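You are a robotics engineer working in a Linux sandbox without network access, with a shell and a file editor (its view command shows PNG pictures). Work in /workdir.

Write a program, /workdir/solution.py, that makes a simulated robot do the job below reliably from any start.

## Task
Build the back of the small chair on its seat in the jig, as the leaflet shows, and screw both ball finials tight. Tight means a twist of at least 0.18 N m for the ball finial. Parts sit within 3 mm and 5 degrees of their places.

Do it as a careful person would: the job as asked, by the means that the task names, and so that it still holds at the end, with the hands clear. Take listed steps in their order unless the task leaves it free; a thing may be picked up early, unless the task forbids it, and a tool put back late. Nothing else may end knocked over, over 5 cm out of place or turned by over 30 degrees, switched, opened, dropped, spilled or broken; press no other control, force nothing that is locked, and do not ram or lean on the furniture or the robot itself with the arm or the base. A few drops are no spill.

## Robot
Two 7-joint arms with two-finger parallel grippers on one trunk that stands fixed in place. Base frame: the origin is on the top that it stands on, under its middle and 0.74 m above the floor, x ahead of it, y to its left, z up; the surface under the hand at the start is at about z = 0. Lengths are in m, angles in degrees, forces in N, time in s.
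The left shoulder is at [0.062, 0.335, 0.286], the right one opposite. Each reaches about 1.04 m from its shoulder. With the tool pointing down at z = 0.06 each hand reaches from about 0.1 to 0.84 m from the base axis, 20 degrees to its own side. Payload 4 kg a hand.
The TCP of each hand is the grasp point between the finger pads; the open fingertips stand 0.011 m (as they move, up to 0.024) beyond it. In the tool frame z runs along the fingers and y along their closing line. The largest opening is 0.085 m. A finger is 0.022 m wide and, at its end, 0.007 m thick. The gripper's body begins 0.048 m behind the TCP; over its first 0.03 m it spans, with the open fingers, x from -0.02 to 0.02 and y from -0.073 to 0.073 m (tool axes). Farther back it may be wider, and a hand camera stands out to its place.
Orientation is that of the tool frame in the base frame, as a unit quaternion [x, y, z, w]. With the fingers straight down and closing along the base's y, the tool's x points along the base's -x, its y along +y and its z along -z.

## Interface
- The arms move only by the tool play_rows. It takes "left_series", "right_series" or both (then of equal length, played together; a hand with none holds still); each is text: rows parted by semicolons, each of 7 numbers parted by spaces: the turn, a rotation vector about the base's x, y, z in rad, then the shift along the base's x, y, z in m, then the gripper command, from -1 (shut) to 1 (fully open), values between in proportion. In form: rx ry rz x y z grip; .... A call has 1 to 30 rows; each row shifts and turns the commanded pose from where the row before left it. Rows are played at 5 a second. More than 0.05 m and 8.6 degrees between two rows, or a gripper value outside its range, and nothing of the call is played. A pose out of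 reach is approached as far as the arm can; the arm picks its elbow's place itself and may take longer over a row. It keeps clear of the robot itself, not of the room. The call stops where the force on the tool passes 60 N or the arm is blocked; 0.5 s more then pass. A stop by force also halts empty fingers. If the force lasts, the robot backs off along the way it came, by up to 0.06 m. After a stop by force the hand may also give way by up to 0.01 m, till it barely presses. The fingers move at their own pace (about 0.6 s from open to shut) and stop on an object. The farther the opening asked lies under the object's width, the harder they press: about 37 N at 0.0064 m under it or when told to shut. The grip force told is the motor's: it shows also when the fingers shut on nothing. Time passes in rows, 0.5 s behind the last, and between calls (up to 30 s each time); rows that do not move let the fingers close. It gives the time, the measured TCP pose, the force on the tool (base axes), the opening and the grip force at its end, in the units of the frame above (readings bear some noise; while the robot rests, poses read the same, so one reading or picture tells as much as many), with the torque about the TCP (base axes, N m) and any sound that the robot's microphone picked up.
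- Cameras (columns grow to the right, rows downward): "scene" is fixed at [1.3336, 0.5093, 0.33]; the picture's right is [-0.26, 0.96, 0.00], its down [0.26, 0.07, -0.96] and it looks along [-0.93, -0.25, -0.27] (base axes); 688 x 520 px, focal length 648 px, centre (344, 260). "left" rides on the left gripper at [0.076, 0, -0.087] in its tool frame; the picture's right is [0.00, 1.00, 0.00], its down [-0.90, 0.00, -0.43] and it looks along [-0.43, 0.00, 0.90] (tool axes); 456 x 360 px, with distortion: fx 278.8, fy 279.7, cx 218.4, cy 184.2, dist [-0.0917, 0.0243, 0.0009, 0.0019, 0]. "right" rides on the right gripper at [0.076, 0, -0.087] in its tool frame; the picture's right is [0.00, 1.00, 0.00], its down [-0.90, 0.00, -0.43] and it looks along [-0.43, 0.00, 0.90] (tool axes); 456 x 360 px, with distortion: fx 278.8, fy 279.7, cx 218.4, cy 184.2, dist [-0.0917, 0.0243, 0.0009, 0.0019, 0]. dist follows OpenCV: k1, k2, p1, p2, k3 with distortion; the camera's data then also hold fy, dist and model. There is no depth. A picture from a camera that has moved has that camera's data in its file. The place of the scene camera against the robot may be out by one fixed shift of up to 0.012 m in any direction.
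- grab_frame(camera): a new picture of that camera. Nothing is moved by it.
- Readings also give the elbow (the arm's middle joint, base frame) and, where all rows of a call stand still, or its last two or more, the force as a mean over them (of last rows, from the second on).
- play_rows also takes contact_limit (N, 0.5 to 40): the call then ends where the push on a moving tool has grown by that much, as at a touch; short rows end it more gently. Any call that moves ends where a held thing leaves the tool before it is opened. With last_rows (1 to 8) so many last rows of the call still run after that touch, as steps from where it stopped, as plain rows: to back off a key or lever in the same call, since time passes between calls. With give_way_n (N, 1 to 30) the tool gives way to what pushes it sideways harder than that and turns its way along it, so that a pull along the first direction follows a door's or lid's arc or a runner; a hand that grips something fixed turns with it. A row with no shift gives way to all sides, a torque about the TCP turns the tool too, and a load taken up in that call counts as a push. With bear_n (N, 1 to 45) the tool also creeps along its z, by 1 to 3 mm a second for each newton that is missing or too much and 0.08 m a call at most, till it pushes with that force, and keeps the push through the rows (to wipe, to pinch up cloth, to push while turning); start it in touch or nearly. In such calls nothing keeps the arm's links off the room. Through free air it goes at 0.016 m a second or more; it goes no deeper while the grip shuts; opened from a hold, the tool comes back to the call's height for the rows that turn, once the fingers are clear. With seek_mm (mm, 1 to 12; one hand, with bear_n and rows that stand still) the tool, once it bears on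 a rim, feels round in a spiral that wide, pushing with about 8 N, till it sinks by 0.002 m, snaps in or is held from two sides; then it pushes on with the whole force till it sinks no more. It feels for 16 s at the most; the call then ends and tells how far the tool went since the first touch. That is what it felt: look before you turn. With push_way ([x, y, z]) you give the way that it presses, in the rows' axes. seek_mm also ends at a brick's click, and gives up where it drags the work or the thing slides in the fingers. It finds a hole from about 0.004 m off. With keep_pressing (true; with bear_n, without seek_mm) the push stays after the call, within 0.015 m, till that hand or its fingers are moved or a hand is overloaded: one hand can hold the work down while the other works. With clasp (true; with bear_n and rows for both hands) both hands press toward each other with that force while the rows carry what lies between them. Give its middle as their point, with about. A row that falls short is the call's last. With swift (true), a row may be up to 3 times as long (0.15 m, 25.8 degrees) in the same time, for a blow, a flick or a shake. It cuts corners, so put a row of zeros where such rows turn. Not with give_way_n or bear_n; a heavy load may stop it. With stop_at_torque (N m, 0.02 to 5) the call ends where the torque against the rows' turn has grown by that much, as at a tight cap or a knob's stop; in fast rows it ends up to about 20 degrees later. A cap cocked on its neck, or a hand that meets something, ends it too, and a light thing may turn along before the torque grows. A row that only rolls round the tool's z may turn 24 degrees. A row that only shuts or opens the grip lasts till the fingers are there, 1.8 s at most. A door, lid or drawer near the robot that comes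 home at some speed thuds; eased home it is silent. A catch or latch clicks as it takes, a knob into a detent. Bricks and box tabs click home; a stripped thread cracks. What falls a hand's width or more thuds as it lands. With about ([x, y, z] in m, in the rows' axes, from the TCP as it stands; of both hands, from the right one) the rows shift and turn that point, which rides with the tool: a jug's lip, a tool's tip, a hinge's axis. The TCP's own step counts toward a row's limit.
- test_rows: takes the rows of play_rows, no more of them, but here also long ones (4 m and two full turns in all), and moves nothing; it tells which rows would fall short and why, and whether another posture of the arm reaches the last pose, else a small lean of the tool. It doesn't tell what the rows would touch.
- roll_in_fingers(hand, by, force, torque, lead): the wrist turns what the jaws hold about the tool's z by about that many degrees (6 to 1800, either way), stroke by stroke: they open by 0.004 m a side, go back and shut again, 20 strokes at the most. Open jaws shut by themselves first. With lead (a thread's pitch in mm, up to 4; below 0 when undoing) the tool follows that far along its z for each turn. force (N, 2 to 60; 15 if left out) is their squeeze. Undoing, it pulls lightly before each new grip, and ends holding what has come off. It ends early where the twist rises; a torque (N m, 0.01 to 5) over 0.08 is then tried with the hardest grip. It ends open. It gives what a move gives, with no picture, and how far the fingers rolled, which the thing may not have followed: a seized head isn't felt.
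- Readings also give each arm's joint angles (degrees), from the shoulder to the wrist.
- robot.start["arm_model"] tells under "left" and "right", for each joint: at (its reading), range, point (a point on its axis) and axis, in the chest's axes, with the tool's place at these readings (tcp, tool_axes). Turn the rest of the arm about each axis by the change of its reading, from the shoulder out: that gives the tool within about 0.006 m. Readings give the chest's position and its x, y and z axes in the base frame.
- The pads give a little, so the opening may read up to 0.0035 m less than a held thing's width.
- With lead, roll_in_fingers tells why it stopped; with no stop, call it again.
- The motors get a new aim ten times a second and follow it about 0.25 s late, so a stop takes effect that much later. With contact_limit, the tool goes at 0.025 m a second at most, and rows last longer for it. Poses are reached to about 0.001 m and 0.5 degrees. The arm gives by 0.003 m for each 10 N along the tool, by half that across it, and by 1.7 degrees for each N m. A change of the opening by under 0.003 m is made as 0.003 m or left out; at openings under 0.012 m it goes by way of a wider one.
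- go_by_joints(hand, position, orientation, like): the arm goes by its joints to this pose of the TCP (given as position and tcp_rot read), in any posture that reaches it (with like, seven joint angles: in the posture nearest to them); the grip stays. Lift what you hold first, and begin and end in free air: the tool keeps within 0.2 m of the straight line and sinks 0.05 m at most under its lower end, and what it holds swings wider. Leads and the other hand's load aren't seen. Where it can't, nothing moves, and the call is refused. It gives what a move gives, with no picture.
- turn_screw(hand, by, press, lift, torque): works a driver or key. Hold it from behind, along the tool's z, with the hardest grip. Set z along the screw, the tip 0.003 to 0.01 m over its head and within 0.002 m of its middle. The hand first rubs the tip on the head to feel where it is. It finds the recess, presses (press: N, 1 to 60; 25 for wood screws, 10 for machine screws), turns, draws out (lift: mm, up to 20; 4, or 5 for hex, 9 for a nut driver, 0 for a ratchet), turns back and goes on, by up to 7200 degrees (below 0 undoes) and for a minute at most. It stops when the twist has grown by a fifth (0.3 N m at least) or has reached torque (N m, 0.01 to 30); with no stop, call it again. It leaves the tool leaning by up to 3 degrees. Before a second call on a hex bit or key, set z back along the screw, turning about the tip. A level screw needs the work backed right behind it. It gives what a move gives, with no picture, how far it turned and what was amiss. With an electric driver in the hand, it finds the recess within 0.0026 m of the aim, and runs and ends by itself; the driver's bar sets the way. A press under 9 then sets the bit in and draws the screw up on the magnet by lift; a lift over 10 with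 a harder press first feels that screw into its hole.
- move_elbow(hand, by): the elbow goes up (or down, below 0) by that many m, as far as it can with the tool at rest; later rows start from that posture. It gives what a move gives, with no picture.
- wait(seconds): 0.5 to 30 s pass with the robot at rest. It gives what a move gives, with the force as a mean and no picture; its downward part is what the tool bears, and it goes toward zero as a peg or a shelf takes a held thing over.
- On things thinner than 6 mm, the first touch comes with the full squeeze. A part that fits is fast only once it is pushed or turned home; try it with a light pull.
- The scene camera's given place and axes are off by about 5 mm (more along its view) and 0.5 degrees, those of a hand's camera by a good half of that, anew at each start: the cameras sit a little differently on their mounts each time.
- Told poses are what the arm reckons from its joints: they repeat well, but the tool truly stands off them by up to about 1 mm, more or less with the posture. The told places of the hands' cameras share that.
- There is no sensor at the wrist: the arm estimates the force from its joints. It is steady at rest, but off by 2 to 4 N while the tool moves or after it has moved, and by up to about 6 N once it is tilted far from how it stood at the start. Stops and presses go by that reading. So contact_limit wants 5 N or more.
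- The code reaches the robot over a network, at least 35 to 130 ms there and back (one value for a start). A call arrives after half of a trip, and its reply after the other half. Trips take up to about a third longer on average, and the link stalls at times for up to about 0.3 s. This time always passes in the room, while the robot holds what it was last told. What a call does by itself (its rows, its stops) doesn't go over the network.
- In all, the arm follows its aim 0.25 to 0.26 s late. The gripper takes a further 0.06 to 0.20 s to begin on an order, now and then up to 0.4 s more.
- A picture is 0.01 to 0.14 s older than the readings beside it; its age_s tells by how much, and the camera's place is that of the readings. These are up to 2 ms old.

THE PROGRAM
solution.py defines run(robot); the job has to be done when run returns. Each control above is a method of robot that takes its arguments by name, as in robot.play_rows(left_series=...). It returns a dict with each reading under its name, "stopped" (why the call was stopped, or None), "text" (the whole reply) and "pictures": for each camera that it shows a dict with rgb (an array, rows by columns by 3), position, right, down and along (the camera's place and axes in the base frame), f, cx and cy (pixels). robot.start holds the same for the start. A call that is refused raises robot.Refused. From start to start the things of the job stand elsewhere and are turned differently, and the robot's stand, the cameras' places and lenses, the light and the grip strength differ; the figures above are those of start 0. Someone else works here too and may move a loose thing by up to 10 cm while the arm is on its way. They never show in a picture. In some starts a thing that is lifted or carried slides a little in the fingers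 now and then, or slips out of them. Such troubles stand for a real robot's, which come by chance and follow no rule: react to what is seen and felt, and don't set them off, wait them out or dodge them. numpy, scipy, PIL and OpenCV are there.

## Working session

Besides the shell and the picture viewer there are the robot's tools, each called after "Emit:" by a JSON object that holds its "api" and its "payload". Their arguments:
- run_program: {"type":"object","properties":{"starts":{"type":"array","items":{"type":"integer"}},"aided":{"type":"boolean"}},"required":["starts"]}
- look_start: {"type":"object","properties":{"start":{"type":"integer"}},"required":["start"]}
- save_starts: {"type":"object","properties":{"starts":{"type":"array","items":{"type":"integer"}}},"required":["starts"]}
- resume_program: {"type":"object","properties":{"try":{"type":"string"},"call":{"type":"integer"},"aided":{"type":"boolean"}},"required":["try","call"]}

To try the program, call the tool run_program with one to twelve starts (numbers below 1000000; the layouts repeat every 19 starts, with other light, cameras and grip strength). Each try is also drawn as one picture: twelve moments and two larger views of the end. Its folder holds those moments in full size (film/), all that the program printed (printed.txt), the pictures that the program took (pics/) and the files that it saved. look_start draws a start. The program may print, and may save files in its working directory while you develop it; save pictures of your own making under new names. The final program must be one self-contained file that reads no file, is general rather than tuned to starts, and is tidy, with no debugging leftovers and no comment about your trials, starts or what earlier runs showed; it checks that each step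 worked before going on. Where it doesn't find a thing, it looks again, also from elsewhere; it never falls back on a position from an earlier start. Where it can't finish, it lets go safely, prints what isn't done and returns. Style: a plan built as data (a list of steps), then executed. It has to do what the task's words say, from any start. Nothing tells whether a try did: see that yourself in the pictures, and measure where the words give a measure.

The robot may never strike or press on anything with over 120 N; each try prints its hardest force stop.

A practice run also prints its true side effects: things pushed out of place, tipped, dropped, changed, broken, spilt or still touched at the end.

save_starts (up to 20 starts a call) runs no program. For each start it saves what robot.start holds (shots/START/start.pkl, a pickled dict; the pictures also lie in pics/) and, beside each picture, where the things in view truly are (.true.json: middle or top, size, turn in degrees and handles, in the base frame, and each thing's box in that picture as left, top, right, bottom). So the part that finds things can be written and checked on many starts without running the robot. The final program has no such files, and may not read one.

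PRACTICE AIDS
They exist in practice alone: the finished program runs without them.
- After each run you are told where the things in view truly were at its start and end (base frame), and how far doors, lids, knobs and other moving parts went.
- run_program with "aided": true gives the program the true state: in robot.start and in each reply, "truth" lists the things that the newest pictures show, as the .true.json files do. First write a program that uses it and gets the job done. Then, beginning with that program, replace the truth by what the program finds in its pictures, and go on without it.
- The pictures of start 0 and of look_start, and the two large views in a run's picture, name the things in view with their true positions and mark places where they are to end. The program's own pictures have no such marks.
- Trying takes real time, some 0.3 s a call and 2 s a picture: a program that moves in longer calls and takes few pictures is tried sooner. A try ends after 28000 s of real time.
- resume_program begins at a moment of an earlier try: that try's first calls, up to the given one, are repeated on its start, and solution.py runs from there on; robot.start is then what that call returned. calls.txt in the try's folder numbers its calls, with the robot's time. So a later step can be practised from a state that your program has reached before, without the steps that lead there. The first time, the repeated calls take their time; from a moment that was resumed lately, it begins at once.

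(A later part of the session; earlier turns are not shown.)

```bash
cd /workdir && ls && wc -l src/*.py && cat src/00_head.py src/10_solid.py src/20_kit.py
```

```text
dev
pics
runs
shots
solution.py
src
start0
  108 src/00_head.py
  103 src/10_solid.py
  117 src/20_kit.py
  162 src/30_sight.py
  235 src/40_hand.py
  100 src/50_find.py
  111 src/60_grasp.py
  423 src/70_cell.py
   44 src/80_plan.py
 1403 total
"""Build the back of the small chair on its seat and screw both ball finials tight.

The left hand does the work. The right hand watches what it holds from the side, and helps to
turn over a rail that has fallen. Only the shapes of the kit are known beforehand: every place is
found by fitting their outlines to the pictures. Lengths are in m, angles in degrees, poses are
4 x 4 matrices in the base frame.
"""
import itertools
import math
from collections import namedtuple
from functools import lru_cache

import cv2
import numpy as np
from scipy import ndimage
from scipy.spatial import ConvexHull
from scipy.spatial.transform import Rotation

MM = 0.001
X, Y, Z = np.eye(3)


class Setback(Exception):
    """Something did not go as meant; the step may be tried again."""


# ---------------------------------------------------------------------------------- poses

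def shift(x=0.0, y=0.0, z=0.0):
    pose = np.eye(4)
    pose[:3, 3] = x, y, z
    return pose


def turn(axis, degrees=None):
    """A turn about an axis; without degrees, the axis is a rotation vector in rad."""
    vector = np.array(axis, float) * (1.0 if degrees is None else math.radians(degrees))
    pose = np.eye(4)
    pose[:3, :3] = cv2.Rodrigues(vector)[0]
    return pose


def frame(x, z, origin):
    """The pose with this z axis, and with its x axis as near to x as can be."""
    z = unit(z)
    y = unit(np.cross(z, x))
    pose = shift(*origin)
    pose[:3, :3] = np.column_stack([np.cross(y, z), y, z])
    return pose


def unit(vectors):
    vectors = np.asarray(vectors, float)
    return vectors / (np.linalg.norm(vectors, axis=-1, keepdims=True) + 1e-12)


def inverse(pose):
    back = np.eye(4)
    back[:3, :3] = pose[:3, :3].T
    back[:3, 3] = -pose[:3, :3].T @ pose[:3, 3]
    return back


def carry(pose, points):
    return np.asarray(points, float) @ pose[:3, :3].T + pose[:3, 3]


def turn_between(start, end):
    """The rotation vector (base axes, rad) that leads from one pose to another."""
    return Rotation.from_matrix(end[:3, :3] @ start[:3, :3].T).as_rotvec()


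def apart(first, second):
    """Distance and angle between two poses."""
    return (np.linalg.norm(first[:3, 3] - second[:3, 3]),
            math.degrees(np.linalg.norm(turn_between(first, second))))


def heading(degrees):
    return np.array([math.cos(math.radians(degrees)), math.sin(math.radians(degrees)), 0.0])


def azimuth(vector):
    return math.degrees(math.atan2(vector[1], vector[0]))


def raised(poses, height):
    poses = np.array(poses)
    poses[..., 2, 3] += height
    return poses


def between(start, end, step=0.04, angle=8.0, windings=0):
    """Poses on the straight way to end, with so many extra turns about their own z."""
    swing = unit(np.cross(start[:3, 2], end[:3, 2])) * math.acos(np.clip(start[:3, 2] @ end[:3, 2], -1, 1))
    left = inverse(turn(swing) @ start) @ end
    roll = math.atan2(left[1, 0], left[0, 0]) + windings * math.tau
    way = end[:3, 3] - start[:3, 3]
    count = max(1, math.ceil(np.linalg.norm(way) / step),
                math.ceil(math.degrees(math.hypot(roll, np.linalg.norm(swing))) / angle))
    poses = []
    for share in np.arange(1, count + 1) / count:
        pose = turn(swing * share) @ start @ turn(roll * share * Z)
        pose[:3, 3] = start[:3, 3] + share * way
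        poses.append(pose)
    return poses


# --------------------------------------------------------------------------------- shapes

class Solid:
    """A union of convex pieces, each given by its corners in mm, with the rims of its holes."""

    def __init__(self, pieces, holes=(), spacing=5.0):
        self.pieces = [np.asarray(piece, float) * MM for piece in pieces]
        self.spacing = spacing * MM
        planes, edges = [], []
        for corners in self.pieces:
            hull = ConvexHull(corners)
            planes.append(np.unique(hull.equations.round(6), axis=0))
            for face, (triangle, beside) in enumerate(zip(hull.simplices, hull.neighbors)):
                for corner, other in enumerate(beside):
                    normals = hull.equations[[face, other], :3]
                    if other > face and normals[0] @ normals[1] < 0.9999:
                        edges.append((*corners[np.delete(triangle, corner)], *normals))
        self.planes = np.vstack(planes)
        self.first_plane = np.cumsum([0] + [len(group) for group in planes[:-1]])
        self.corners = np.vstack(self.pieces)
        self.low, self.high = self.corners.min(0), self.corners.max(0)
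        self.middle = (self.low + self.high) / 2
        self.edges = self._sample(edges)
        self.rims = self._sample([(rim[i - 1] * MM, rim[i] * MM, facing, facing)
                                  for rim, facing in holes for i in range(len(rim))])
        points = np.vstack([self.corners, self.edges[:, 0]])
        cells = np.round(points / (0.7 * self.spacing))
        self.skin = points[np.unique(cells, axis=0, return_index=True)[1]]

    def _sample(self, edges):
        """Rows of (point, direction, the normals of the two faces) along the edges."""
        rows = []
        for start, end, *normals in edges:
            count = max(1, round(np.linalg.norm(end - start) / self.spacing))
            rows += [(start + (end - start) * (i + 0.5) / count, unit(end - start), *normals)
                     for i in range(count)]
        return np.array(rows, float).reshape(-1, 4, 3)

    def within(self, points, margin):
        """Which of these points lie within margin of the solid."""
        near = ((points > self.low - margin) & (points < self.high + margin)).all(1)
        heights = points[near] @ self.planes[:, :3].T + self.planes[:, 3]
        near[near] = (np.maximum.reduceat(heights, self.first_plane, axis=1) < margin).any(1)
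        return near

    def depth(self, eye, rays):
        """How many of its own lengths each ray from the eye runs before it meets the solid."""
        depths = np.full(len(rays), np.inf)
        with np.errstate(divide="ignore", invalid="ignore"):
            slabs = np.sort([(self.low - eye) / rays, (self.high - eye) / rays], axis=0)
            near = slabs[0].max(1) <= slabs[1].min(1)
            slope = rays[near] @ self.planes[:, :3].T
            reach = -(self.planes[:, :3] @ eye + self.planes[:, 3]) / slope
        enter = np.maximum.reduceat(np.where(slope < 0, reach, -np.inf), self.first_plane, axis=1)
        leave = np.minimum.reduceat(np.where(slope >= 0, reach, np.inf), self.first_plane, axis=1)
        depths[near] = np.where((enter < leave) & (enter > 0), enter, np.inf).min(1)
        return depths


class Room:
    """Things to keep clear of, each a solid with its pose."""

    def __init__(self, things):
        skins = [carry(pose, solid.skin) for solid, pose in things]
        self.things = [(solid, inverse(pose), skin) for (solid, pose), skin in zip(things, skins)]
        self.lows = np.array([skin.min(0) for skin in skins]) - 5 * MM
        self.highs = np.array([skin.max(0) for skin in skins]) + 5 * MM

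    def clear(self, solid, pose, margin):
        corners = carry(pose, solid.corners)
        close = (self.lows < corners.max(0) + margin) & (self.highs > corners.min(0) - margin)
        back = inverse(pose)
        return not any(other.within(carry(into_other @ pose, solid.skin), margin).any()
                       or solid.within(carry(back, skin), margin).any()
                       for other, into_other, skin in itertools.compress(self.things, close.all(1)))


def box(xs, ys, zs):
    return list(itertools.product(xs, ys, zs))


def ring(radius, z, x=0.0, sides=20):
    angles = (np.arange(sides) + 0.5) * math.tau / sides
    radius *= 2 / (1 + math.cos(math.pi / sides))
    return np.column_stack([x + radius * np.cos(angles), radius * np.sin(angles), np.full(sides, z)])


def turned(*profile, sides=20):
    """A convex piece that is round about z, from (height, radius) pairs."""
    return np.vstack([ring(radius, z, sides=sides) for z, radius in profile])


def board(thickness, *profile):
    """A convex piece of a flat board in the x-z plane, from (height, half width) pairs."""
    return [corner for z, half in profile
            for corner in box((-half, half), (-thickness / 2, thickness / 2), (z,))]


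def slot(x, y, length, width, z):
    return np.array([(x + i * length / 2, y + j * width / 2, z)
                     for i, j in ((-1, -1), (1, -1), (1, 1), (-1, 1))])


def hole(diameter, x, z, y=0.0):
    return ring(diameter / 2, z, x, sides=12) + (0, y, 0)


def place(x, y, z):
    return shift(x * MM, y * MM, z * MM)


def half_turns(count):
    return [turn(Z, 360 * i / count) for i in range(count)]


# A grip: a point on the part's middle line (mm), the closing line, the width there (mm), a cost.
Grip = namedtuple("Grip", "point across width cost")


class Kind:
    """A kind of part. Its z points up in the chair, from its foot; symmetry counts its like turns."""

    def __init__(self, name, solid, symmetry, grips):
        self.name, self.solid, self.grips = name, solid, [Grip(*grip) for grip in grips]
        self.alike = half_turns(symmetry)
        self.round = symmetry > 4
        self.size = solid.high - solid.low
        self.axis = np.eye(3)[np.argmax(self.size)]


POST = Kind("post", Solid([
    box((-7, 7), (-7, 7), (0, 18)),
    box((-12, 12), (-12, 12), (18, 48)) + box((-10, 10), (-10, 10), (52,)),
    turned((52, 9), (193, 8)), turned((193, 6), (220, 6), (222, 4.5)),
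    turned((222, 2.5), (233, 2.5), sides=8)], spacing=3), 4,
    [((0, 0, z), across, 16.5, cost + extra) for z, cost in ((182, 0), (150, 1), (110, 1), (75, 2))
     for across, extra in ((X, 0), (unit(X + Y), 1))])

SPINDLE = Kind("spindle", Solid([
    turned((0, 3.5), (2, 5), (12, 5)), turned((12, 6.5), (15, 7.5), (19, 7.5), (23, 6)),
    turned((23, 6), (29, 7), (47, 8.5), (100, 6)), turned((100, 6), (132, 6)),
    turned((132, 4.5), (139, 4.5), (143, 2.5))], spacing=2.5), 24,
    [((0, 0, 116), X, 12, 0), ((0, 0, 85), X, 14, 1.5), ((0, 0, 47), X, 17, 2)])

SPLAT = Kind("splat", Solid([
    board(8, (0, 18.5), (2, 20), (12, 20)), board(8, (12, 24), (16, 24), (25, 15.5)),
    board(8, (25, 15.5), (35, 14)), board(8, (35, 14), (60, 24.5), (78, 28), (97, 24), (110, 13)),
    board(8, (110, 13), (119, 13)), board(8, (119, 13), (128, 20), (132, 20)),
    board(8, (132, 15), (141, 15), (143, 13.5))], spacing=3), 2,
    [((0, 0, 111), Y, 8, 0), ((0, 0, 78), Y, 8, 1), ((0, 0, 78), X, 56, 1),
     ((0, 0, 130), X, 40, 2), ((0, 0, 14), X, 48, 3)])

RAIL = Kind("lower rail", Solid(
    [box((-145, 145), (-15, 15), (0, 20))],
    [(hole(18.8, x, z), facing) for x in (-125, 125) for z, facing in ((20, Z), (0, -Z))]
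    + [(hole(10.6, x, 20), Z) for x in (-88, -52, 52, 88)] + [(slot(0, 0, 40.8, 8.8, 20), Z)],
    spacing=4), 2,
    [((x, 0, 10), across, width, abs(x) / 30) for x in (0, -35, 35, -70, 70)
     for across, width in ((Y, 30), (Z, 20))])

CREST = Kind("crest rail", Solid(
    [box((-148, 148), (-11, 11), (0, 30)),
     [(x, y, 46 - 16 * (x / 98) ** 2) for x in range(-98, 99, 14) for y in (-11, 11)]],
    [(hole(12.8, x, z), facing) for x in (-125, 125) for z, facing in ((30, Z), (0, -Z))],
    spacing=4), 2,
    [((x, 0, 24), Y, 22, abs(x) / 30) for x in (0, -35, 35, -70, 70)] + [((0, 0, 23), Z, 46, 0)])

BALL = 25  # the height of a finial's ball over its base, in mm
FINIAL = Kind("finial", Solid([
    turned((0, 10), (4, 10), (9, 7)), turned((9, 7), (14, 7)),
    turned(*[(BALL - 13.2 * math.cos(a), 13.2 * math.sin(a)) for a in np.linspace(0.55, 2.95, 9)])],
    spacing=2), 24,
    [((0, 0, BALL), X, 26.4, 0)])

# The jig with the seat in it. Its x runs along the chair's back, its y from the front to the back.
SEAT_TOP = 37
SEAT = [(side * x, y, z) for side in (-1, 1) for z in (12, SEAT_TOP) for x, y in
        [(146, 120), (150, 116)]
        + [(90 + 60 * math.cos(a), -60 - 60 * math.sin(a)) for a in np.linspace(0, math.pi / 2, 7)]]
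MORTISES = [(slot(x, 95, 14.6, 14.6, SEAT_TOP), Z) for x in (-125, 125)]
JIG = Solid([box((-175, 175), (-145, 145), (0, 12)), SEAT]
            + [box((side * 150.5, side * 170.5), (-60, 100), (12, 24)) for side in (-1, 1)]
            + [box((-80, 80), (side * 120.5, side * 140.5), (12, 24)) for side in (-1, 1)],
            MORTISES, spacing=6)

RACK = Solid([box((-90, 90), (-95, 95), (0, 24))], spacing=4)
RACK_HOLES = ([(POST, place(x, 65, 6)) for x in (-35, 35)]
              + [(SPINDLE, place(x, 0, 12)) for x in (-66, -22, 22, 66)] + [(SPLAT, place(0, -70, 12))])

LEAFLET = Solid([box((-210, 210), (-96, -93), (0,)) + box((-210, 210), (44, 47), (265,)),
                 box((-210, 210), (-93, 96), (0, 2)),
                 box((-150, 150), (-90, 90), (2,)) + box((-150, 150), (10,), (200,))], spacing=8)
TABLE = Solid([box((-2000, 2000), (-2000, 2000), (-50, 0))], spacing=4000)
COLUMN = Solid([turned((0, 48), (350, 48), sides=10)], spacing=15)  # the foot of an arm
MAST = Solid([turned((0, 35), (900, 35), sides=10) + (-30, -15, 0)], spacing=15)
UNKNOWN = Solid([box((-2000, 2000), (-2000, 2000), (0, 270))], spacing=4000)  # before the first look


def fingertip(width):
    """How far the fingertips stand beyond the TCP at this opening, both in mm."""
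    return 24 - 13 * (max(width - 20, 0) / 65) ** 2


@lru_cache(maxsize=None)
def gripper(width):
    """A hand up to its wrist in the tool frame, at this opening in mm."""
    half, tip = width / 2, fingertip(width)
    finger = [box((-11, 11), (half, half + 7), (tip - 37, tip)),
              box((-13.5, 13.5), (half + 4, half + 12), (tip - 37, tip - 6))
              + box((-13.5, 13.5), (half + 22,), (tip - 32,)),
              box((-20, 20), (half + 4, half + 30), (tip - 39,))
              + box((-20, 20), (8,), (-55,)) + box((-20, 20), (8, 62 + width / 8), (-70, -92))]
    pieces = [np.multiply(piece, (1, side, 1)) for piece in finger for side in (-1, 1)]
    return Solid(pieces + [box((-20, 20), (-30, 30), (-48,)) + box((-36, 36), (-38, 38), (-95,)),
                           box((-54, 0), (-19, 19), (-120, -80)),
                           box((30, 98), (-23, 23), (-118, -78)),
                           box((0, 84), (-46, 46), (-170, -133)),
                           turned((-355, 48), (-135, 48), (-100, 40), sides=10)], spacing=7)
```

```bash
cd /workdir && cat src/30_sight.py src/40_hand.py
```

```text
# ---------------------------------------------------------------------------------- sight

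class Mount:
    """A hand camera's faults: how far it sits from its told place, in its own axes, and its colour cast."""

    def __init__(self):
        self.error, self.cast = np.zeros(6), 0.0


def small_move(six):
    return shift(*six[:3]) @ turn(six[3:])


def covered(eye, points, things):
    """Which points are hidden from the eye by these things."""
    hidden = np.zeros(len(points), bool)
    for solid, pose in things:
        hidden |= solid.depth(carry(inverse(pose), eye), (points - eye) @ pose[:3, :3]) < 0.995
    return hidden


class View:
    """A picture, freed of its distortion, with the hands as they stood when it was taken."""

    def __init__(self, picture, mount, hands):
        self.lens = np.array([[picture["f"], 0, picture["cx"]],
                              [0, picture.get("fy", picture["f"]), picture["cy"]], [0, 0, 1.0]])
        self.height, self.width = picture["rgb"].shape[:2]
        source = cv2.initUndistortRectifyMap(self.lens, np.array(picture.get("dist", [0.0] * 5), float),
                                             None, self.lens, (self.width, self.height), cv2.CV_32FC1)
        self.rgb = cv2.remap(np.asarray(picture["rgb"], np.uint8), *source, cv2.INTER_CUBIC,
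                             borderMode=cv2.BORDER_REPLICATE)
        red, green, blue = cv2.split(cv2.GaussianBlur(self.rgb.astype(np.float32), (0, 0), 0.7))
        self.warmth = (red - blue) / (red + blue + 20)
        self.light = np.log((red + green + blue) / 3 + 10)
        self.told = frame(picture["right"], picture["along"], picture["position"])
        self.mount, self.hands = mount, hands

    @property
    def pose(self):
        return self.told @ small_move(self.mount.error)

    @property
    def wood(self):
        return self.warmth > self.mount.cast + 0.085

    @property
    def blue(self):
        return self.warmth < self.mount.cast - 0.08

    def project(self, points):
        """Pixels of points, and whether they lie in the picture."""
        seen = carry(inverse(self.pose), points) @ self.lens.T
        pixels = seen[..., :2] / np.maximum(seen[..., 2:], 0.01)
        inside = (pixels > 3).all(-1) & (pixels < (self.width - 4, self.height - 4)).all(-1)
        return pixels, inside & (seen[..., 2] > 0.02)

    def mask(self, things, grow=0):
        """Where these things stand in the picture."""
        mask = np.zeros((self.height, self.width), np.uint8)
        for solid, pose in things:
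            for piece in solid.pieces:
                corners = carry(pose, piece)
                if carry(inverse(self.pose), corners)[:, 2].min() > 0.01:
                    outline = cv2.convexHull(np.round(self.project(corners)[0]).astype(np.int32))
                    cv2.fillConvexPoly(mask, outline, 1)
        return cv2.dilate(mask, np.ones((2 * grow + 1,) * 2, np.uint8)) > 0

    def contour(self, solid, pose, others):
        """The visible points of a solid's outline and rims, with their outward ways in the picture."""
        eye = carry(inverse(pose), self.pose[:3, 3])
        facing = np.einsum("nij,nj->ni", solid.edges[:, 2:], eye - solid.edges[:, 0]) > 0
        edges = solid.edges[facing[:, 0] != facing[:, 1]]
        rays = edges[:, 0] - eye
        out = unit(np.cross(edges[:, 1], rays))
        out *= np.sign((out * (edges[:, 2] + edges[:, 3])).sum(1, keepdims=True))
        free = solid.depth(eye, rays + 0.3 * MM * out) > 1 + 4 * MM / np.linalg.norm(rays, axis=1)
        rims = solid.rims[(solid.rims[:, 2] * unit(eye - solid.rims[:, 0])).sum(1) > 0.5]
        rims = rims[solid.depth(eye, rims[:, 0] - eye) > 0.99]
        points = np.vstack([edges[free, 0], rims[:, 0]])
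        along = np.vstack([edges[free, 1], rims[:, 1]])
        out = np.vstack([out[free], np.cross(rims[:, 2], rims[:, 1])])
        pixels, inside = self.project(carry(pose, points))
        tangent = self.project(carry(pose, points + MM * along))[0] - pixels
        normals = unit(tangent) @ [[0, 1], [-1, 0]]
        outward = self.project(carry(pose, points + MM * out))[0] - pixels
        normals *= np.sign((normals * outward).sum(1, keepdims=True))
        keep = inside & ~covered(self.pose[:3, 3], carry(pose, points), [*others, *self.hands])
        return points[keep], pixels[keep], normals[keep]

    def edges_near(self, pixels, normals, reach):
        """For each pixel: how far along its normal the likeliest edge lies, and how sharp that is."""
        steps = np.arange(-reach - 1, reach + 1.01, 0.5)
        spots = (pixels[:, None] + steps[:, None] * normals[:, None]).astype(np.float32)
        sideways = (normals @ [[0, 1], [-1, 0]])[:, None].astype(np.float32)
        slopes = []
        for image in (self.warmth, self.light):
            profile = sum(cv2.remap(image, spots + side * sideways, None, cv2.INTER_CUBIC,
                                    borderMode=cv2.BORDER_REPLICATE) for side in (-1, 0, 1)) / 3
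            slopes.append(profile[:, 2:] - profile[:, :-2])
        sharp = np.maximum(-slopes[0], 0) + 0.3 * np.abs(slopes[1])
        before, here, after = sharp[:, :-2], sharp[:, 1:-1], sharp[:, 2:]
        steps = steps[2:-2]
        peaks = here * ((here >= before) & (here > after))
        best = np.argmax(peaks * np.exp(-(steps / reach) ** 2), axis=1)
        pick = np.arange(len(best)), best
        bend = np.minimum(before[pick] - 2 * here[pick] + after[pick], -1e-6)
        return steps[best] + np.clip(0.25 * (before[pick] - after[pick]) / bend, -0.5, 0.5), peaks[pick]


Fit = namedtuple("Fit", "pose quality count")


def fit(views, solid, start, slack, others=(), about=None, reaches=(6, 4, 3, 2, 2), calibrate=False):
    """Move a solid till its outline lies on the edges in all views.

    slack tells how far it may be off (three lengths in mm, three angles) in the frame about.
    With calibrate, the mount of the views' camera is fitted along with it.
    """
    about = start @ shift(*solid.middle) if about is None else about
    local = inverse(about) @ start
    mount = views[0].mount
    sigma = np.r_[np.multiply(slack[:3], MM), np.radians(slack[3:]), [2 * MM] * 3, [0.004] * 3] + 1e-7
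    size = 12 if calibrate else 6
    move, errors, sharpness = np.zeros(6), [], []
    for reach in reaches:
        matches = []
        for view in views:
            points, pixels, normals = view.contour(solid, about @ small_move(move) @ local, others)
            if len(points):
                offsets, sharp = view.edges_near(pixels, normals, reach)
                lines = np.column_stack([normals, -(normals * pixels).sum(1) - offsets]) @ view.lens
                matches.append((view, carry(local, points), lines, sharp))
        if not matches:
            return Fit(start, 0.0, 0)
        for _ in range(3):
            stiffness = np.diag(sigma[:size] ** -2)
            pull = stiffness @ np.r_[move, mount.error][:size]
            errors, sharpness = [], []
            for view, points, lines, sharp in matches:
                into_camera = inverse(view.pose) @ about
                moved = carry(small_move(move), points)
                seen = carry(into_camera, moved)
                error = (lines * seen).sum(1) / seen[:, 2]
                by_camera = lines / seen[:, 2:]
                by_solid = by_camera @ into_camera[:3, :3]
                slope = np.hstack([by_solid, np.cross(moved - move[:3], by_solid),
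                                   -by_camera, -np.cross(seen, by_camera)])[:, :size]
                weight = np.minimum(sharp / 0.06, 1) ** 2 / (1 + (error / (0.3 * reach)) ** 2) ** 2
                stiffness += slope.T @ (slope * weight[:, None])
                pull += slope.T @ (weight * error)
                errors.append(error)
                sharpness.append(sharp)
            step = np.linalg.solve(stiffness, pull)
            move -= step[:6]
            if calibrate:
                mount.error = mount.error - step[6:]
    errors, sharpness = np.concatenate(errors), np.concatenate(sharpness)
    quality = np.mean(np.exp(-(errors / 1.2) ** 2) * np.clip(sharpness / 0.025, 0, 1))
    return Fit(about @ small_move(move) @ local, float(quality), len(errors))


# ---------------------------------------------------------------------------------- hands

OPEN = 85
PITCH = 1.0  # of the studs' thread, in mm
TIGHT, FIRM = 0.18, 0.3  # the twist that a finial has to bear, and the one that is aimed at, in N m
CAMERA = frame(Y, (-0.43, 0, 0.90), (0.076, 0, -0.087))  # in the tool frame


class Hand:
    """An arm with its gripper and its camera. Openings are in mm."""

    def __init__(self, robot, readings, side):
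        self.robot, self.readings, self.side = robot, readings, side
        model = robot.start["arm_model"][side]
        _, shoulder, _, elbow, _, wrist, _ = np.array(model["point"])
        self.shoulder = shoulder + robot.start["chest position"]
        self.upper, self.fore, self.length = np.linalg.norm(
            np.diff([shoulder, elbow, wrist, model["tcp"]], axis=0), axis=1)
        self.stretch = self.upper + self.fore - 0.008
        self.senses = np.sign([model["axis"][0][2], np.dot(model["axis"][6], model["tool_axes"][2])])
        self.aim, self.opening = self.pose, OPEN
        self.mount = Mount()
        self.load = None

    def read(self, name):
        return np.array(self.readings[f"{self.side}_{name}"], float)

    @property
    def pose(self):
        return shift(*self.read("position")) @ turn(Rotation.from_quat(self.read("tcp_rot")).as_rotvec())

    @property
    def width(self):
        return float(self.read("width")) / MM

    @property
    def solid(self):
        return gripper(round(self.width))

    def wrist(self, poses):
        return poses[..., :3, 3] - self.length * poses[..., :3, 2] - self.shoulder

    def wrist_angles(self, poses):
        """With the elbow up: how far the forearm is rolled, the wrist bent and the tool twisted."""
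        wrist = self.wrist(poses)
        span = np.linalg.norm(wrist, axis=-1, keepdims=True)
        side = unit(np.cross(Z, wrist))
        ahead = np.minimum((self.upper ** 2 - self.fore ** 2 + span ** 2) / (2 * span), self.upper)
        elbow = ahead * unit(wrist) + np.sqrt(self.upper ** 2 - ahead ** 2) * np.cross(unit(wrist), side)
        forearm = unit(wrist - elbow)
        hinge = unit(np.cross(forearm, poses[..., :3, 2]))
        return np.degrees([np.arccos(np.clip((hinge * side).sum(-1), -1, 1)),
                           np.arccos(np.clip((forearm * poses[..., :3, 2]).sum(-1), -1, 1)),
                           np.arctan2(-(hinge * poses[..., :3, 0]).sum(-1), -(hinge * poses[..., :3, 1]).sum(-1))])

    def ease(self, poses, twist_limit=168):
        """How far inside its limits the arm is at these poses, in degrees or mm; below 0 out of reach."""
        wrist = self.wrist(poses)
        span, out = np.linalg.norm(wrist, axis=-1), np.linalg.norm(wrist[..., :2], axis=-1)
        roll, bend, twist = self.wrist_angles(poses)
        return np.min([(self.stretch - span) / MM, (span - 0.26) / MM, (out - 0.14) / MM,
                       130 - roll, 110 - bend, bend - 12, twist_limit - np.abs(twist)], axis=0)

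    def lifted(self, pose, level):
        """The pose raised toward this height, as far as the arm reaches."""
        heights = np.linspace(0, max(level - pose[2, 3], 0), 40)
        return raised(pose, heights[self.ease(raised([pose] * 40, heights), 180) >= 0].max(initial=0))

    def unwound(self, path):
        """Whether the last joint stays in its range on this way."""
        twists = np.degrees(np.unwrap(np.radians(self.wrist_angles(np.array([self.aim, *path]))[2])))
        twists += 360 * round((self.senses[1] * self.read("joint angles")[6] - twists[0]) / 360)
        return np.abs(twists).max() < max(174, abs(twists[0]) + 5) and abs(twists[-1]) < 180

    def series(self, poses):
        rows = [(*turn_between(start, end), *(end - start)[:3, 3], 2 * self.opening / OPEN - 1)
                for start, end in zip([self.aim, *poses], poses)]
        return {f"{self.side}_series": "; ".join(" ".join(f"{v:.6f}" for v in row) for row in rows)}

    def reaches(self, path):
        sparse = path[::-math.ceil(len(path) / 30)][::-1]
        return f"{self.side} hand would fall short" not in self.robot.test_rows(**self.series(sparse))

    def call(self, control, **arguments):
        reply = getattr(self.robot, control)(**arguments)
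        self.readings.update(reply)
        return reply

    def agree(self):
        """Bring the reckoned aim as near to the measured pose as the arm follows it."""
        pose = self.pose
        aim = turn(np.clip(turn_between(pose, self.aim), -0.007, 0.007)) @ pose
        aim[:3, 3] = np.clip(self.aim[:3, 3], pose[:3, 3] - 0.8 * MM, pose[:3, 3] + 0.8 * MM)
        self.aim = aim

    def play(self, poses, **options):
        """Go through these poses, one a row. Tells why the robot stopped, if it did."""
        stopped = None
        for first in range(0, len(poses), 30):
            stopped = self.call("play_rows", **self.series(poses[first:first + 30]), **options)["stopped"]
            self.aim = poses[first:first + 30][-1]
            if stopped:
                break
        self.agree()
        if self.load and self.width < 3:
            name = self.load.kind.name
            self.load.lose()
            raise Setback(f"the {name} slipped out of the fingers")
        return stopped

    def follow(self, path):
        stopped = self.play(path)
        distance, angle = apart(self.pose, path[-1])
        if stopped or distance > 5 * MM or angle > 3:
            raise Setback(f"the {self.side} hand did not arrive: {stopped or 'out of reach'}")

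    def move(self, goal, step=0.04):
        self.follow(between(self.aim, goal, step))

    def feel(self, goal, force, step=0.005):
        """Go gently toward the goal. Tells whether something was met on the way."""
        return bool(self.play(between(self.aim, goal, step), contact_limit=force))

    def settle(self, goal, point):
        """Work off what is left of the miss at a point of the tool; the arm takes whole mm."""
        for attempt in range(4):
            spin = turn_between(self.pose, goal)
            spin *= (np.abs(spin) > 0.006) * (attempt == 0)
            miss = carry(goal, point) - carry(self.pose, point)
            step = np.round(miss / (1.15 * MM)) * MM * (not spin.any())
            if not (spin.any() or step.any()):
                break
            aim = turn(spin) @ self.aim
            aim[:3, 3] = self.aim[:3, 3] + step
            self.play(between(self.aim, aim))

    def jaws(self, opening):
        if opening != self.opening:
            self.opening = opening
            self.call("play_rows", **self.series([self.aim]))

    def seek(self, force):
        """Bear down on what is met, and feel round for the hole."""
        self.play([self.aim] * 2, bear_n=force, seek_mm=4, push_way=[0, 0, -1])

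    def twist(self):
        """The mean torque that the tool feels about its z."""
        return np.mean([self.call("wait", seconds=0.5)[f"{self.side}_ft_torque"] for _ in range(4)], axis=0) @ self.aim[:3, 2]

    def screw(self, opening):
        """Roll what stands between the fingers tight. Tells the twist that it then bears."""
        for _ in range(6):
            reply = self.call("roll_in_fingers", hand=self.side, by=1800, force=15, lead=PITCH, torque=FIRM)
            self.aim = self.pose
            if reply["stopped"]:
                break
        self.jaws(0)
        self.play(between(self.aim, self.aim @ turn(Z, 40), angle=1.5), stop_at_torque=FIRM)
        twisted = self.twist()
        self.jaws(opening)
        return abs(twisted - self.twist())

    def passes(self, room, poses, margin, sag=0.0):
        """Whether the hand, and its load even if that has slid down by sag, stay clear of the room."""
        return all(room.clear(self.solid, pose, margin) and (not self.load or not sag or all(
            room.clear(self.load.kind.solid, raised(pose @ self.load.local, -drop), margin)
            for drop in (0, sag))) for pose in poses)

    def ways(self, goal, room):
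        """Free ways to the goal, the lowest first: straight up, across and straight down."""
        start = self.aim
        for level in np.arange(min(start[2, 3], goal[2, 3]), 0.6, 0.03):
            up, down = self.lifted(start, level), self.lifted(goal, level)
            for windings in (0, 1, -1):
                across = between(up, down, 0.02, 4.0, windings)
                if not self.unwound(across):
                    continue
                across = [self.lifted(pose, level) for pose in across]
                if self.passes(room, [up, down, *across], 12 * MM, 25 * MM):
                    stops = [up, *across[1:-1:2], down]
                    path = [pose for leg in zip(stops, stops[1:]) for pose in between(*leg, 0.048, 8.4)]
                    yield [*between(start, up), up, *path, down, *between(down, goal)]

    def go(self, goal, room):
        """Take the first free way that the arm can follow. Tells whether there was one."""
        way = next(filter(self.reaches, itertools.islice(self.ways(goal, room), 3)), None)
        if way:
            self.follow(way)
        return bool(way)

    def home(self, bearing):
        return shift(*self.shoulder[:2], 0.44) @ turn(Z, bearing) @ shift(0.38) @ turn(X, 180)

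    def unwind(self, room):
        """Go up high, and there by the joints to the posture with the elbow up."""
        bearing = azimuth(self.wrist(self.aim))
        home = self.home(bearing)
        if not self.go(home, room):
            self.play(between(self.aim, self.lifted(self.aim, 0.44)))
        self.call("go_by_joints", hand=self.side, position=home[:3, 3].tolist(),
                  orientation=Rotation.from_matrix(home[:3, :3]).as_quat().tolist(),
                  like=[float(self.senses[0] * bearing), 10, 0, 70, 0, 100, 0])
        self.aim = home
        self.agree()

    def travel(self, goal, room):
        wound_up = abs(self.read("joint angles")[2]) > 45 and not self.load
        if wound_up or not self.go(goal, room):
            self.unwind(room)
            if not self.go(goal, room):
                raise Setback(f"the {self.side} hand finds no free way")

    def viewpoint(self, points, distance, room, things, earlier):
        """A pose from which the camera sees these points well, and not as the earlier views did."""
        middle, best = points.mean(0), (-np.inf, None)
        sight = unit((-0.26, 0, 0.97))
        for bearing, tilt in itertools.product(range(0, 360, 30), (20, 0, -20, -45, -65)):
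            pose = turn(Z, bearing) @ turn(Y, 180 - tilt)
            pose[:3, 3] = middle - pose[:3, :3] @ (CAMERA[:3, 3] + distance * sight)
            if self.ease(pose) < 3 or not self.passes(room, [pose], 25 * MM):
                continue
            eye = pose @ CAMERA
            seen = carry(inverse(eye), points)
            across, down = (seen[:, :2] / seen[:, 2:]).T
            shown = (abs(across) < 0.72) & (down > -0.6) & ((down < 0.14) | (abs(across) < 0.25))
            shown &= ~covered(eye[:3, 3], points, things)
            fresh = min([np.linalg.norm(unit(middle - eye[:3, 3]) - unit(middle - view.pose[:3, 3]))
                         for view in earlier] + [0.9])
            score = 2 * shown.mean() + fresh - apart(self.aim, pose)[1] / 900 - abs(tilt) / 400
            best = max(best, (score, pose), key=lambda option: option[0])
        if best[1] is None:
            raise Setback("there is no place to look from")
        return best[1]
```

```bash
cd /workdir && cat src/50_find.py src/60_grasp.py
```

```text
# -------------------------------------------------------------------------------- finding

def lattice(middle, half, heights, cell):
    steps = np.arange(-half, half, cell)
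    return np.stack(np.meshgrid(middle[0] + steps, middle[1] + steps, heights, indexing="ij"), -1)


def votes(views, rate, points, known=()):
    """How the views rate the pixels of these points, summed. What is known, or a hand, has no vote."""
    total = np.zeros(points.shape[:-1], np.float32)
    for view in views:
        pixels, inside = view.project(points)
        columns, rows = np.round(pixels[inside]).astype(int).T
        total[inside] += (rate(view) * ~view.mask([*known, *view.hands], 3))[rows, columns]
    return total


def find_table(views):
    """The space over the table, which is the hull of the largest blue patch."""
    views[0].mount.cast = np.percentile([view.warmth for view in views], 10) + 0.185
    points = lattice(np.mean([view.pose[:3, 3] for view in views], axis=0), 1.0, [0.0], 0.01)[:, :, 0]
    blue = votes(views, lambda view: 1.5 * view.blue - 0.5, points) > 0
    labels, _ = ndimage.label(ndimage.binary_closing(blue, iterations=2))
    patch = points[labels == 1 + np.argmax(np.bincount(labels.ravel(), minlength=2)[1:])] / MM
    if len(patch) < 100:
        raise Setback("the table is not in view")
    return Solid([np.vstack([patch - 50 * Z, patch + 300 * Z])], spacing=1000)


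def find_footprint(views, solid, height, shows, table, known):
    """The poses at which the footprint of a solid stands out best from the blue of the table."""
    cell = 5 * MM
    points = lattice(table.middle, max(table.high - table.middle), [height], cell)[:, :, 0]
    seen = np.clip(votes(views, lambda view: 1.0 * shows(view) - view.blue, points, known), -1, 1)
    seen *= table.within(points.reshape(-1, 3), 0).reshape(seen.shape)
    half = (solid.high - solid.low)[:2] / 2
    around = lattice((0, 0), cell * round(np.hypot(*half) / cell + 6), [0.0], cell)[:, :, 0]
    best = (-np.inf, None)
    for yaw in range(0, 180, 2):
        beyond = (np.abs(carry(turn(Z, -yaw), around)[..., :2]) - half).max(-1)
        core, rim = (beyond < 0) & (beyond > -0.04), (beyond > 0) & (beyond < 0.02)
        match = cv2.filter2D(seen, -1, core / core.sum() - rim / rim.sum(), borderType=cv2.BORDER_CONSTANT)
        x, y, _ = points[np.unravel_index(np.argmax(match), match.shape)]
        best = max(best, (match.max(), shift(x, y) @ turn(Z, yaw)), key=lambda option: option[0])
    return [best[1] @ quarter for quarter in half_turns(4)]


def find_lumps(views, points, table, jig, known):
    """Clouds of the points at which the views agree on unknown wood, the largest first."""
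    def rate(view):
        darker = cv2.morphologyEx(view.light, cv2.MORPH_BLACKHAT, np.ones((41, 41), np.uint8)) > 0.25
        on_jig = np.where(ndimage.binary_dilation(darker, iterations=3), 1.0, -0.6)
        return np.where(view.wood, np.where(view.mask([(JIG, jig)], 3), on_jig, 1.0), -1.5)

    filled = votes(views, rate, points, known) > 1.2
    filled[filled] = (table.within(points[filled], -5 * MM)
                      & ~JIG.within(carry(inverse(jig), points[filled]), 4 * MM))
    labels, count = ndimage.label(ndimage.binary_dilation(filled))
    lumps = [points[filled & (labels == label)] for label in range(1, count + 1)]
    return sorted((lump for lump in lumps if len(lump) > 8), key=len, reverse=True)[:8]


def likenesses(kind, pose):
    """The poses that take up much the same room: rolled about the long axis, or end for end."""
    middle = shift(*kind.solid.middle)
    rolls = [0] if kind.round else range(0, 360, 90) if kind.axis[0] else range(0, 360 // len(kind.alike), 45)
    return [pose @ middle @ turn(X, flip) @ turn(kind.axis, roll) @ inverse(middle)
            for flip in ((0,) if kind.axis[0] else (0, 180)) for roll in rolls]


def poses_in(kind, lump):
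    """The poses in which a part of this kind might make up a lump."""
    middle = lump.mean(0)
    along = np.linalg.svd(lump - middle, full_matrices=False)[2][0]
    low, high = np.percentile((lump - middle) @ along, (0.5, 99.5))
    spare = kind.size.max() - (high - low)
    if not -0.05 < spare < 0.6 * kind.size.max():
        return []
    if kind is FINIAL:
        lines = [(middle, direction) for direction in (Z, *map(heading, range(0, 180, 30)))]
    else:
        slides = (0, -spare / 2, spare / 2) if abs(spare) > 0.015 else (0,)
        lines = [(middle + along * ((low + high) / 2 + slide), along) for slide in slides]
    poses = []
    for centre, direction in lines:
        level = np.cross(Z + 0.01 * X, direction)
        pose = frame(direction, np.cross(direction, level), centre) if kind.axis[0] else frame(level, direction, centre)
        poses += likenesses(kind, pose @ shift(*-kind.solid.middle))
    return poses


def merit(found):
    return found.count * (found.quality - 0.45)


def best_fit(views, solid, guesses, slack, others, about=None, reaches=(9, 6, 4, 3, 2, 2)):
    return max((fit(views, solid, guess, slack, others, about, reaches) for guess in guesses),
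               key=merit, default=Fit(None, 0.0, 0))


# --------------------------------------------------------------------------------- grasps

HOVER = 0.045  # how far over its grasp a hand stops for a last look

# Where on the pads a part is taken (tool x and z, in mm), and the cost of that.
PAD_SPOTS = [(0, 12, 0), (0, 17, 0.4), (-4, 16, 0.5), (4, 16, 0.5), (0, 20, 1), (-7, 20, 1.5), (7, 20, 1.5),
             (0, 21.5, 2), (-9, 22, 2.5), (9, 22, 2.5)]

Grasp = namedtuple("Grasp", "pose width cost")  # the tool's pose in the part's frame
Hold = namedtuple("Hold", "cost grasp pose opening lead")  # a grasp as it is used on a part at this pose


@lru_cache(maxsize=None)
def grasps(kind):
    found = []
    for grip, side, tilt in itertools.product(kind.grips, (1, -1), range(0, 360, 15)):
        along = carry(turn(grip.across, tilt), np.cross(grip.across, kind.axis))
        pose = frame(np.cross(side * grip.across, along), along, np.multiply(grip.point, MM))
        found += [Grasp(pose @ place(-x, 0, -z), round(grip.width), grip.cost + cost) for x, z, cost in PAD_SPOTS]
    return found


@lru_cache(maxsize=None)
def closes(kind, index):
    """Whether the pads alone touch the part in this grasp."""
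    grasp = grasps(kind)[index]
    return Room([(kind.solid, shift())]).clear(gripper(grasp.width + 3), grasp.pose, 0)


class Stand:
    """The ways in which a hand, coming straight down, can hold a part at this pose.

    lead tells how far the part has to be lifted from there to be free.
    """

    def __init__(self, hand, kind, pose, things, lead=0.0):
        self.kind, self.lead = kind, lead
        self.room = Room([*things, (kind.solid, pose)])
        self.poses = pose @ np.array(kind.alike)
        self.tools = self.poses[:, None] @ np.array([grasp.pose for grasp in grasps(kind)])
        tilt = np.degrees(np.arccos(np.clip(-self.tools[..., 2, 2], -1, 1)))
        lean = np.degrees(np.arcsin(np.clip(np.abs(self.tools[..., 2, 1]), 0, 1)))
        fair = (tilt < 62) & (lean < 25)
        ease = np.minimum(*(hand.ease(raised(self.tools[fair], height)) for height in (0, lead + HOVER)))
        self.costs = np.full(tilt.shape, np.inf)
        self.costs[fair] = np.where(ease > 0, np.clip(1 - ease / 25, 0, 1), np.inf)
        self.costs += (tilt / 30) ** 2 + (lean / 8) ** 2 + [grasp.cost / 2 for grasp in grasps(kind)]
        self.holds = {}

    def free(self, tool, width, opening, margin):
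        shut = tool @ place(0, 0, fingertip(width) - fingertip(opening))
        return all(self.room.clear(gripper(opening), pose, margin) for pose in
                   [shut] + [raised(tool, height) for height in (0.012, 0.025, 0.05, 0.08, 0.12, 0.16, 0.2)])

    def hold(self, index):
        """The best use of a grasp here, or None."""
        if index not in self.holds:
            grasp, best = grasps(self.kind)[index], None
            for which in np.argsort(self.costs[:, index]):
                cost, tool = self.costs[which, index], self.tools[which, index]
                if cost >= (best.cost if best else np.inf) or not closes(self.kind, index):
                    break
                wide, narrow = min(grasp.width + 22, OPEN), grasp.width + 9
                if not self.free(tool, grasp.width, narrow, 1.4 * MM):
                    continue
                roomy = self.free(tool, grasp.width, wide, 1.4 * MM)
                cost += 2 - roomy - (roomy and self.room.clear(gripper(wide), raised(tool, 6 * MM), 6 * MM))
                if not best or cost < best.cost:
                    best = Hold(cost, grasp, self.poses[which], wide if roomy else narrow, self.lead)
            self.holds[index] = best
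        return self.holds[index]

    def ranked(self):
        """The holds that can be had here, the likeliest first."""
        bounds = self.costs.min(0)
        return filter(None, map(self.hold, np.argsort(bounds)[:np.isfinite(bounds).sum()]))


Route = namedtuple("Route", "cost take give")
NO_ROUTE = Route(np.inf, None, None)


def route(start, goal, limit=np.inf):
    """The best grasp that serves at both stands, if it costs less than limit."""
    bounds, best = start.costs.min(0) + goal.costs.min(0), NO_ROUTE
    for index in np.argsort(bounds):
        if bounds[index] >= min(best.cost, limit):
            break
        take = start.hold(index)
        give = take and goal.hold(index)
        if give and take.cost + give.cost < min(best.cost, limit):
            best = Route(take.cost + give.cost, take, give)
    return best


def laid_flat(kind, pose):
    """The turn in which a part lies on the long side that is lowest now."""
    sides = [sign * axis for axis in np.eye(3) for sign in (1, -1) if not axis @ kind.axis]
    up = max(sides, key=lambda side: pose[2, :3] @ side)
    return inverse(frame(kind.axis, up, (0, 0, 0)))


def meetings(giver, taker, first, second, spots):
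    """Poses of a part at which both hands hold it in these grasps from above, the easiest first."""
    slant = inverse(frame(X + Y, -(first.pose[:3, 2] + second.pose[:3, 2]), (0, 0, 0)))
    poses = np.array([shift(*spot) @ yaw @ slant for spot in spots for yaw in half_turns(24)])
    ease = np.min([hand.ease(poses @ grasp.pose @ shift(z=-back)) for back in (0, 0.07)
                   for hand, grasp in ((giver, first), (taker, second))], axis=0)
    return poses[np.argsort(-ease)[:np.count_nonzero(ease > 5)]]
```

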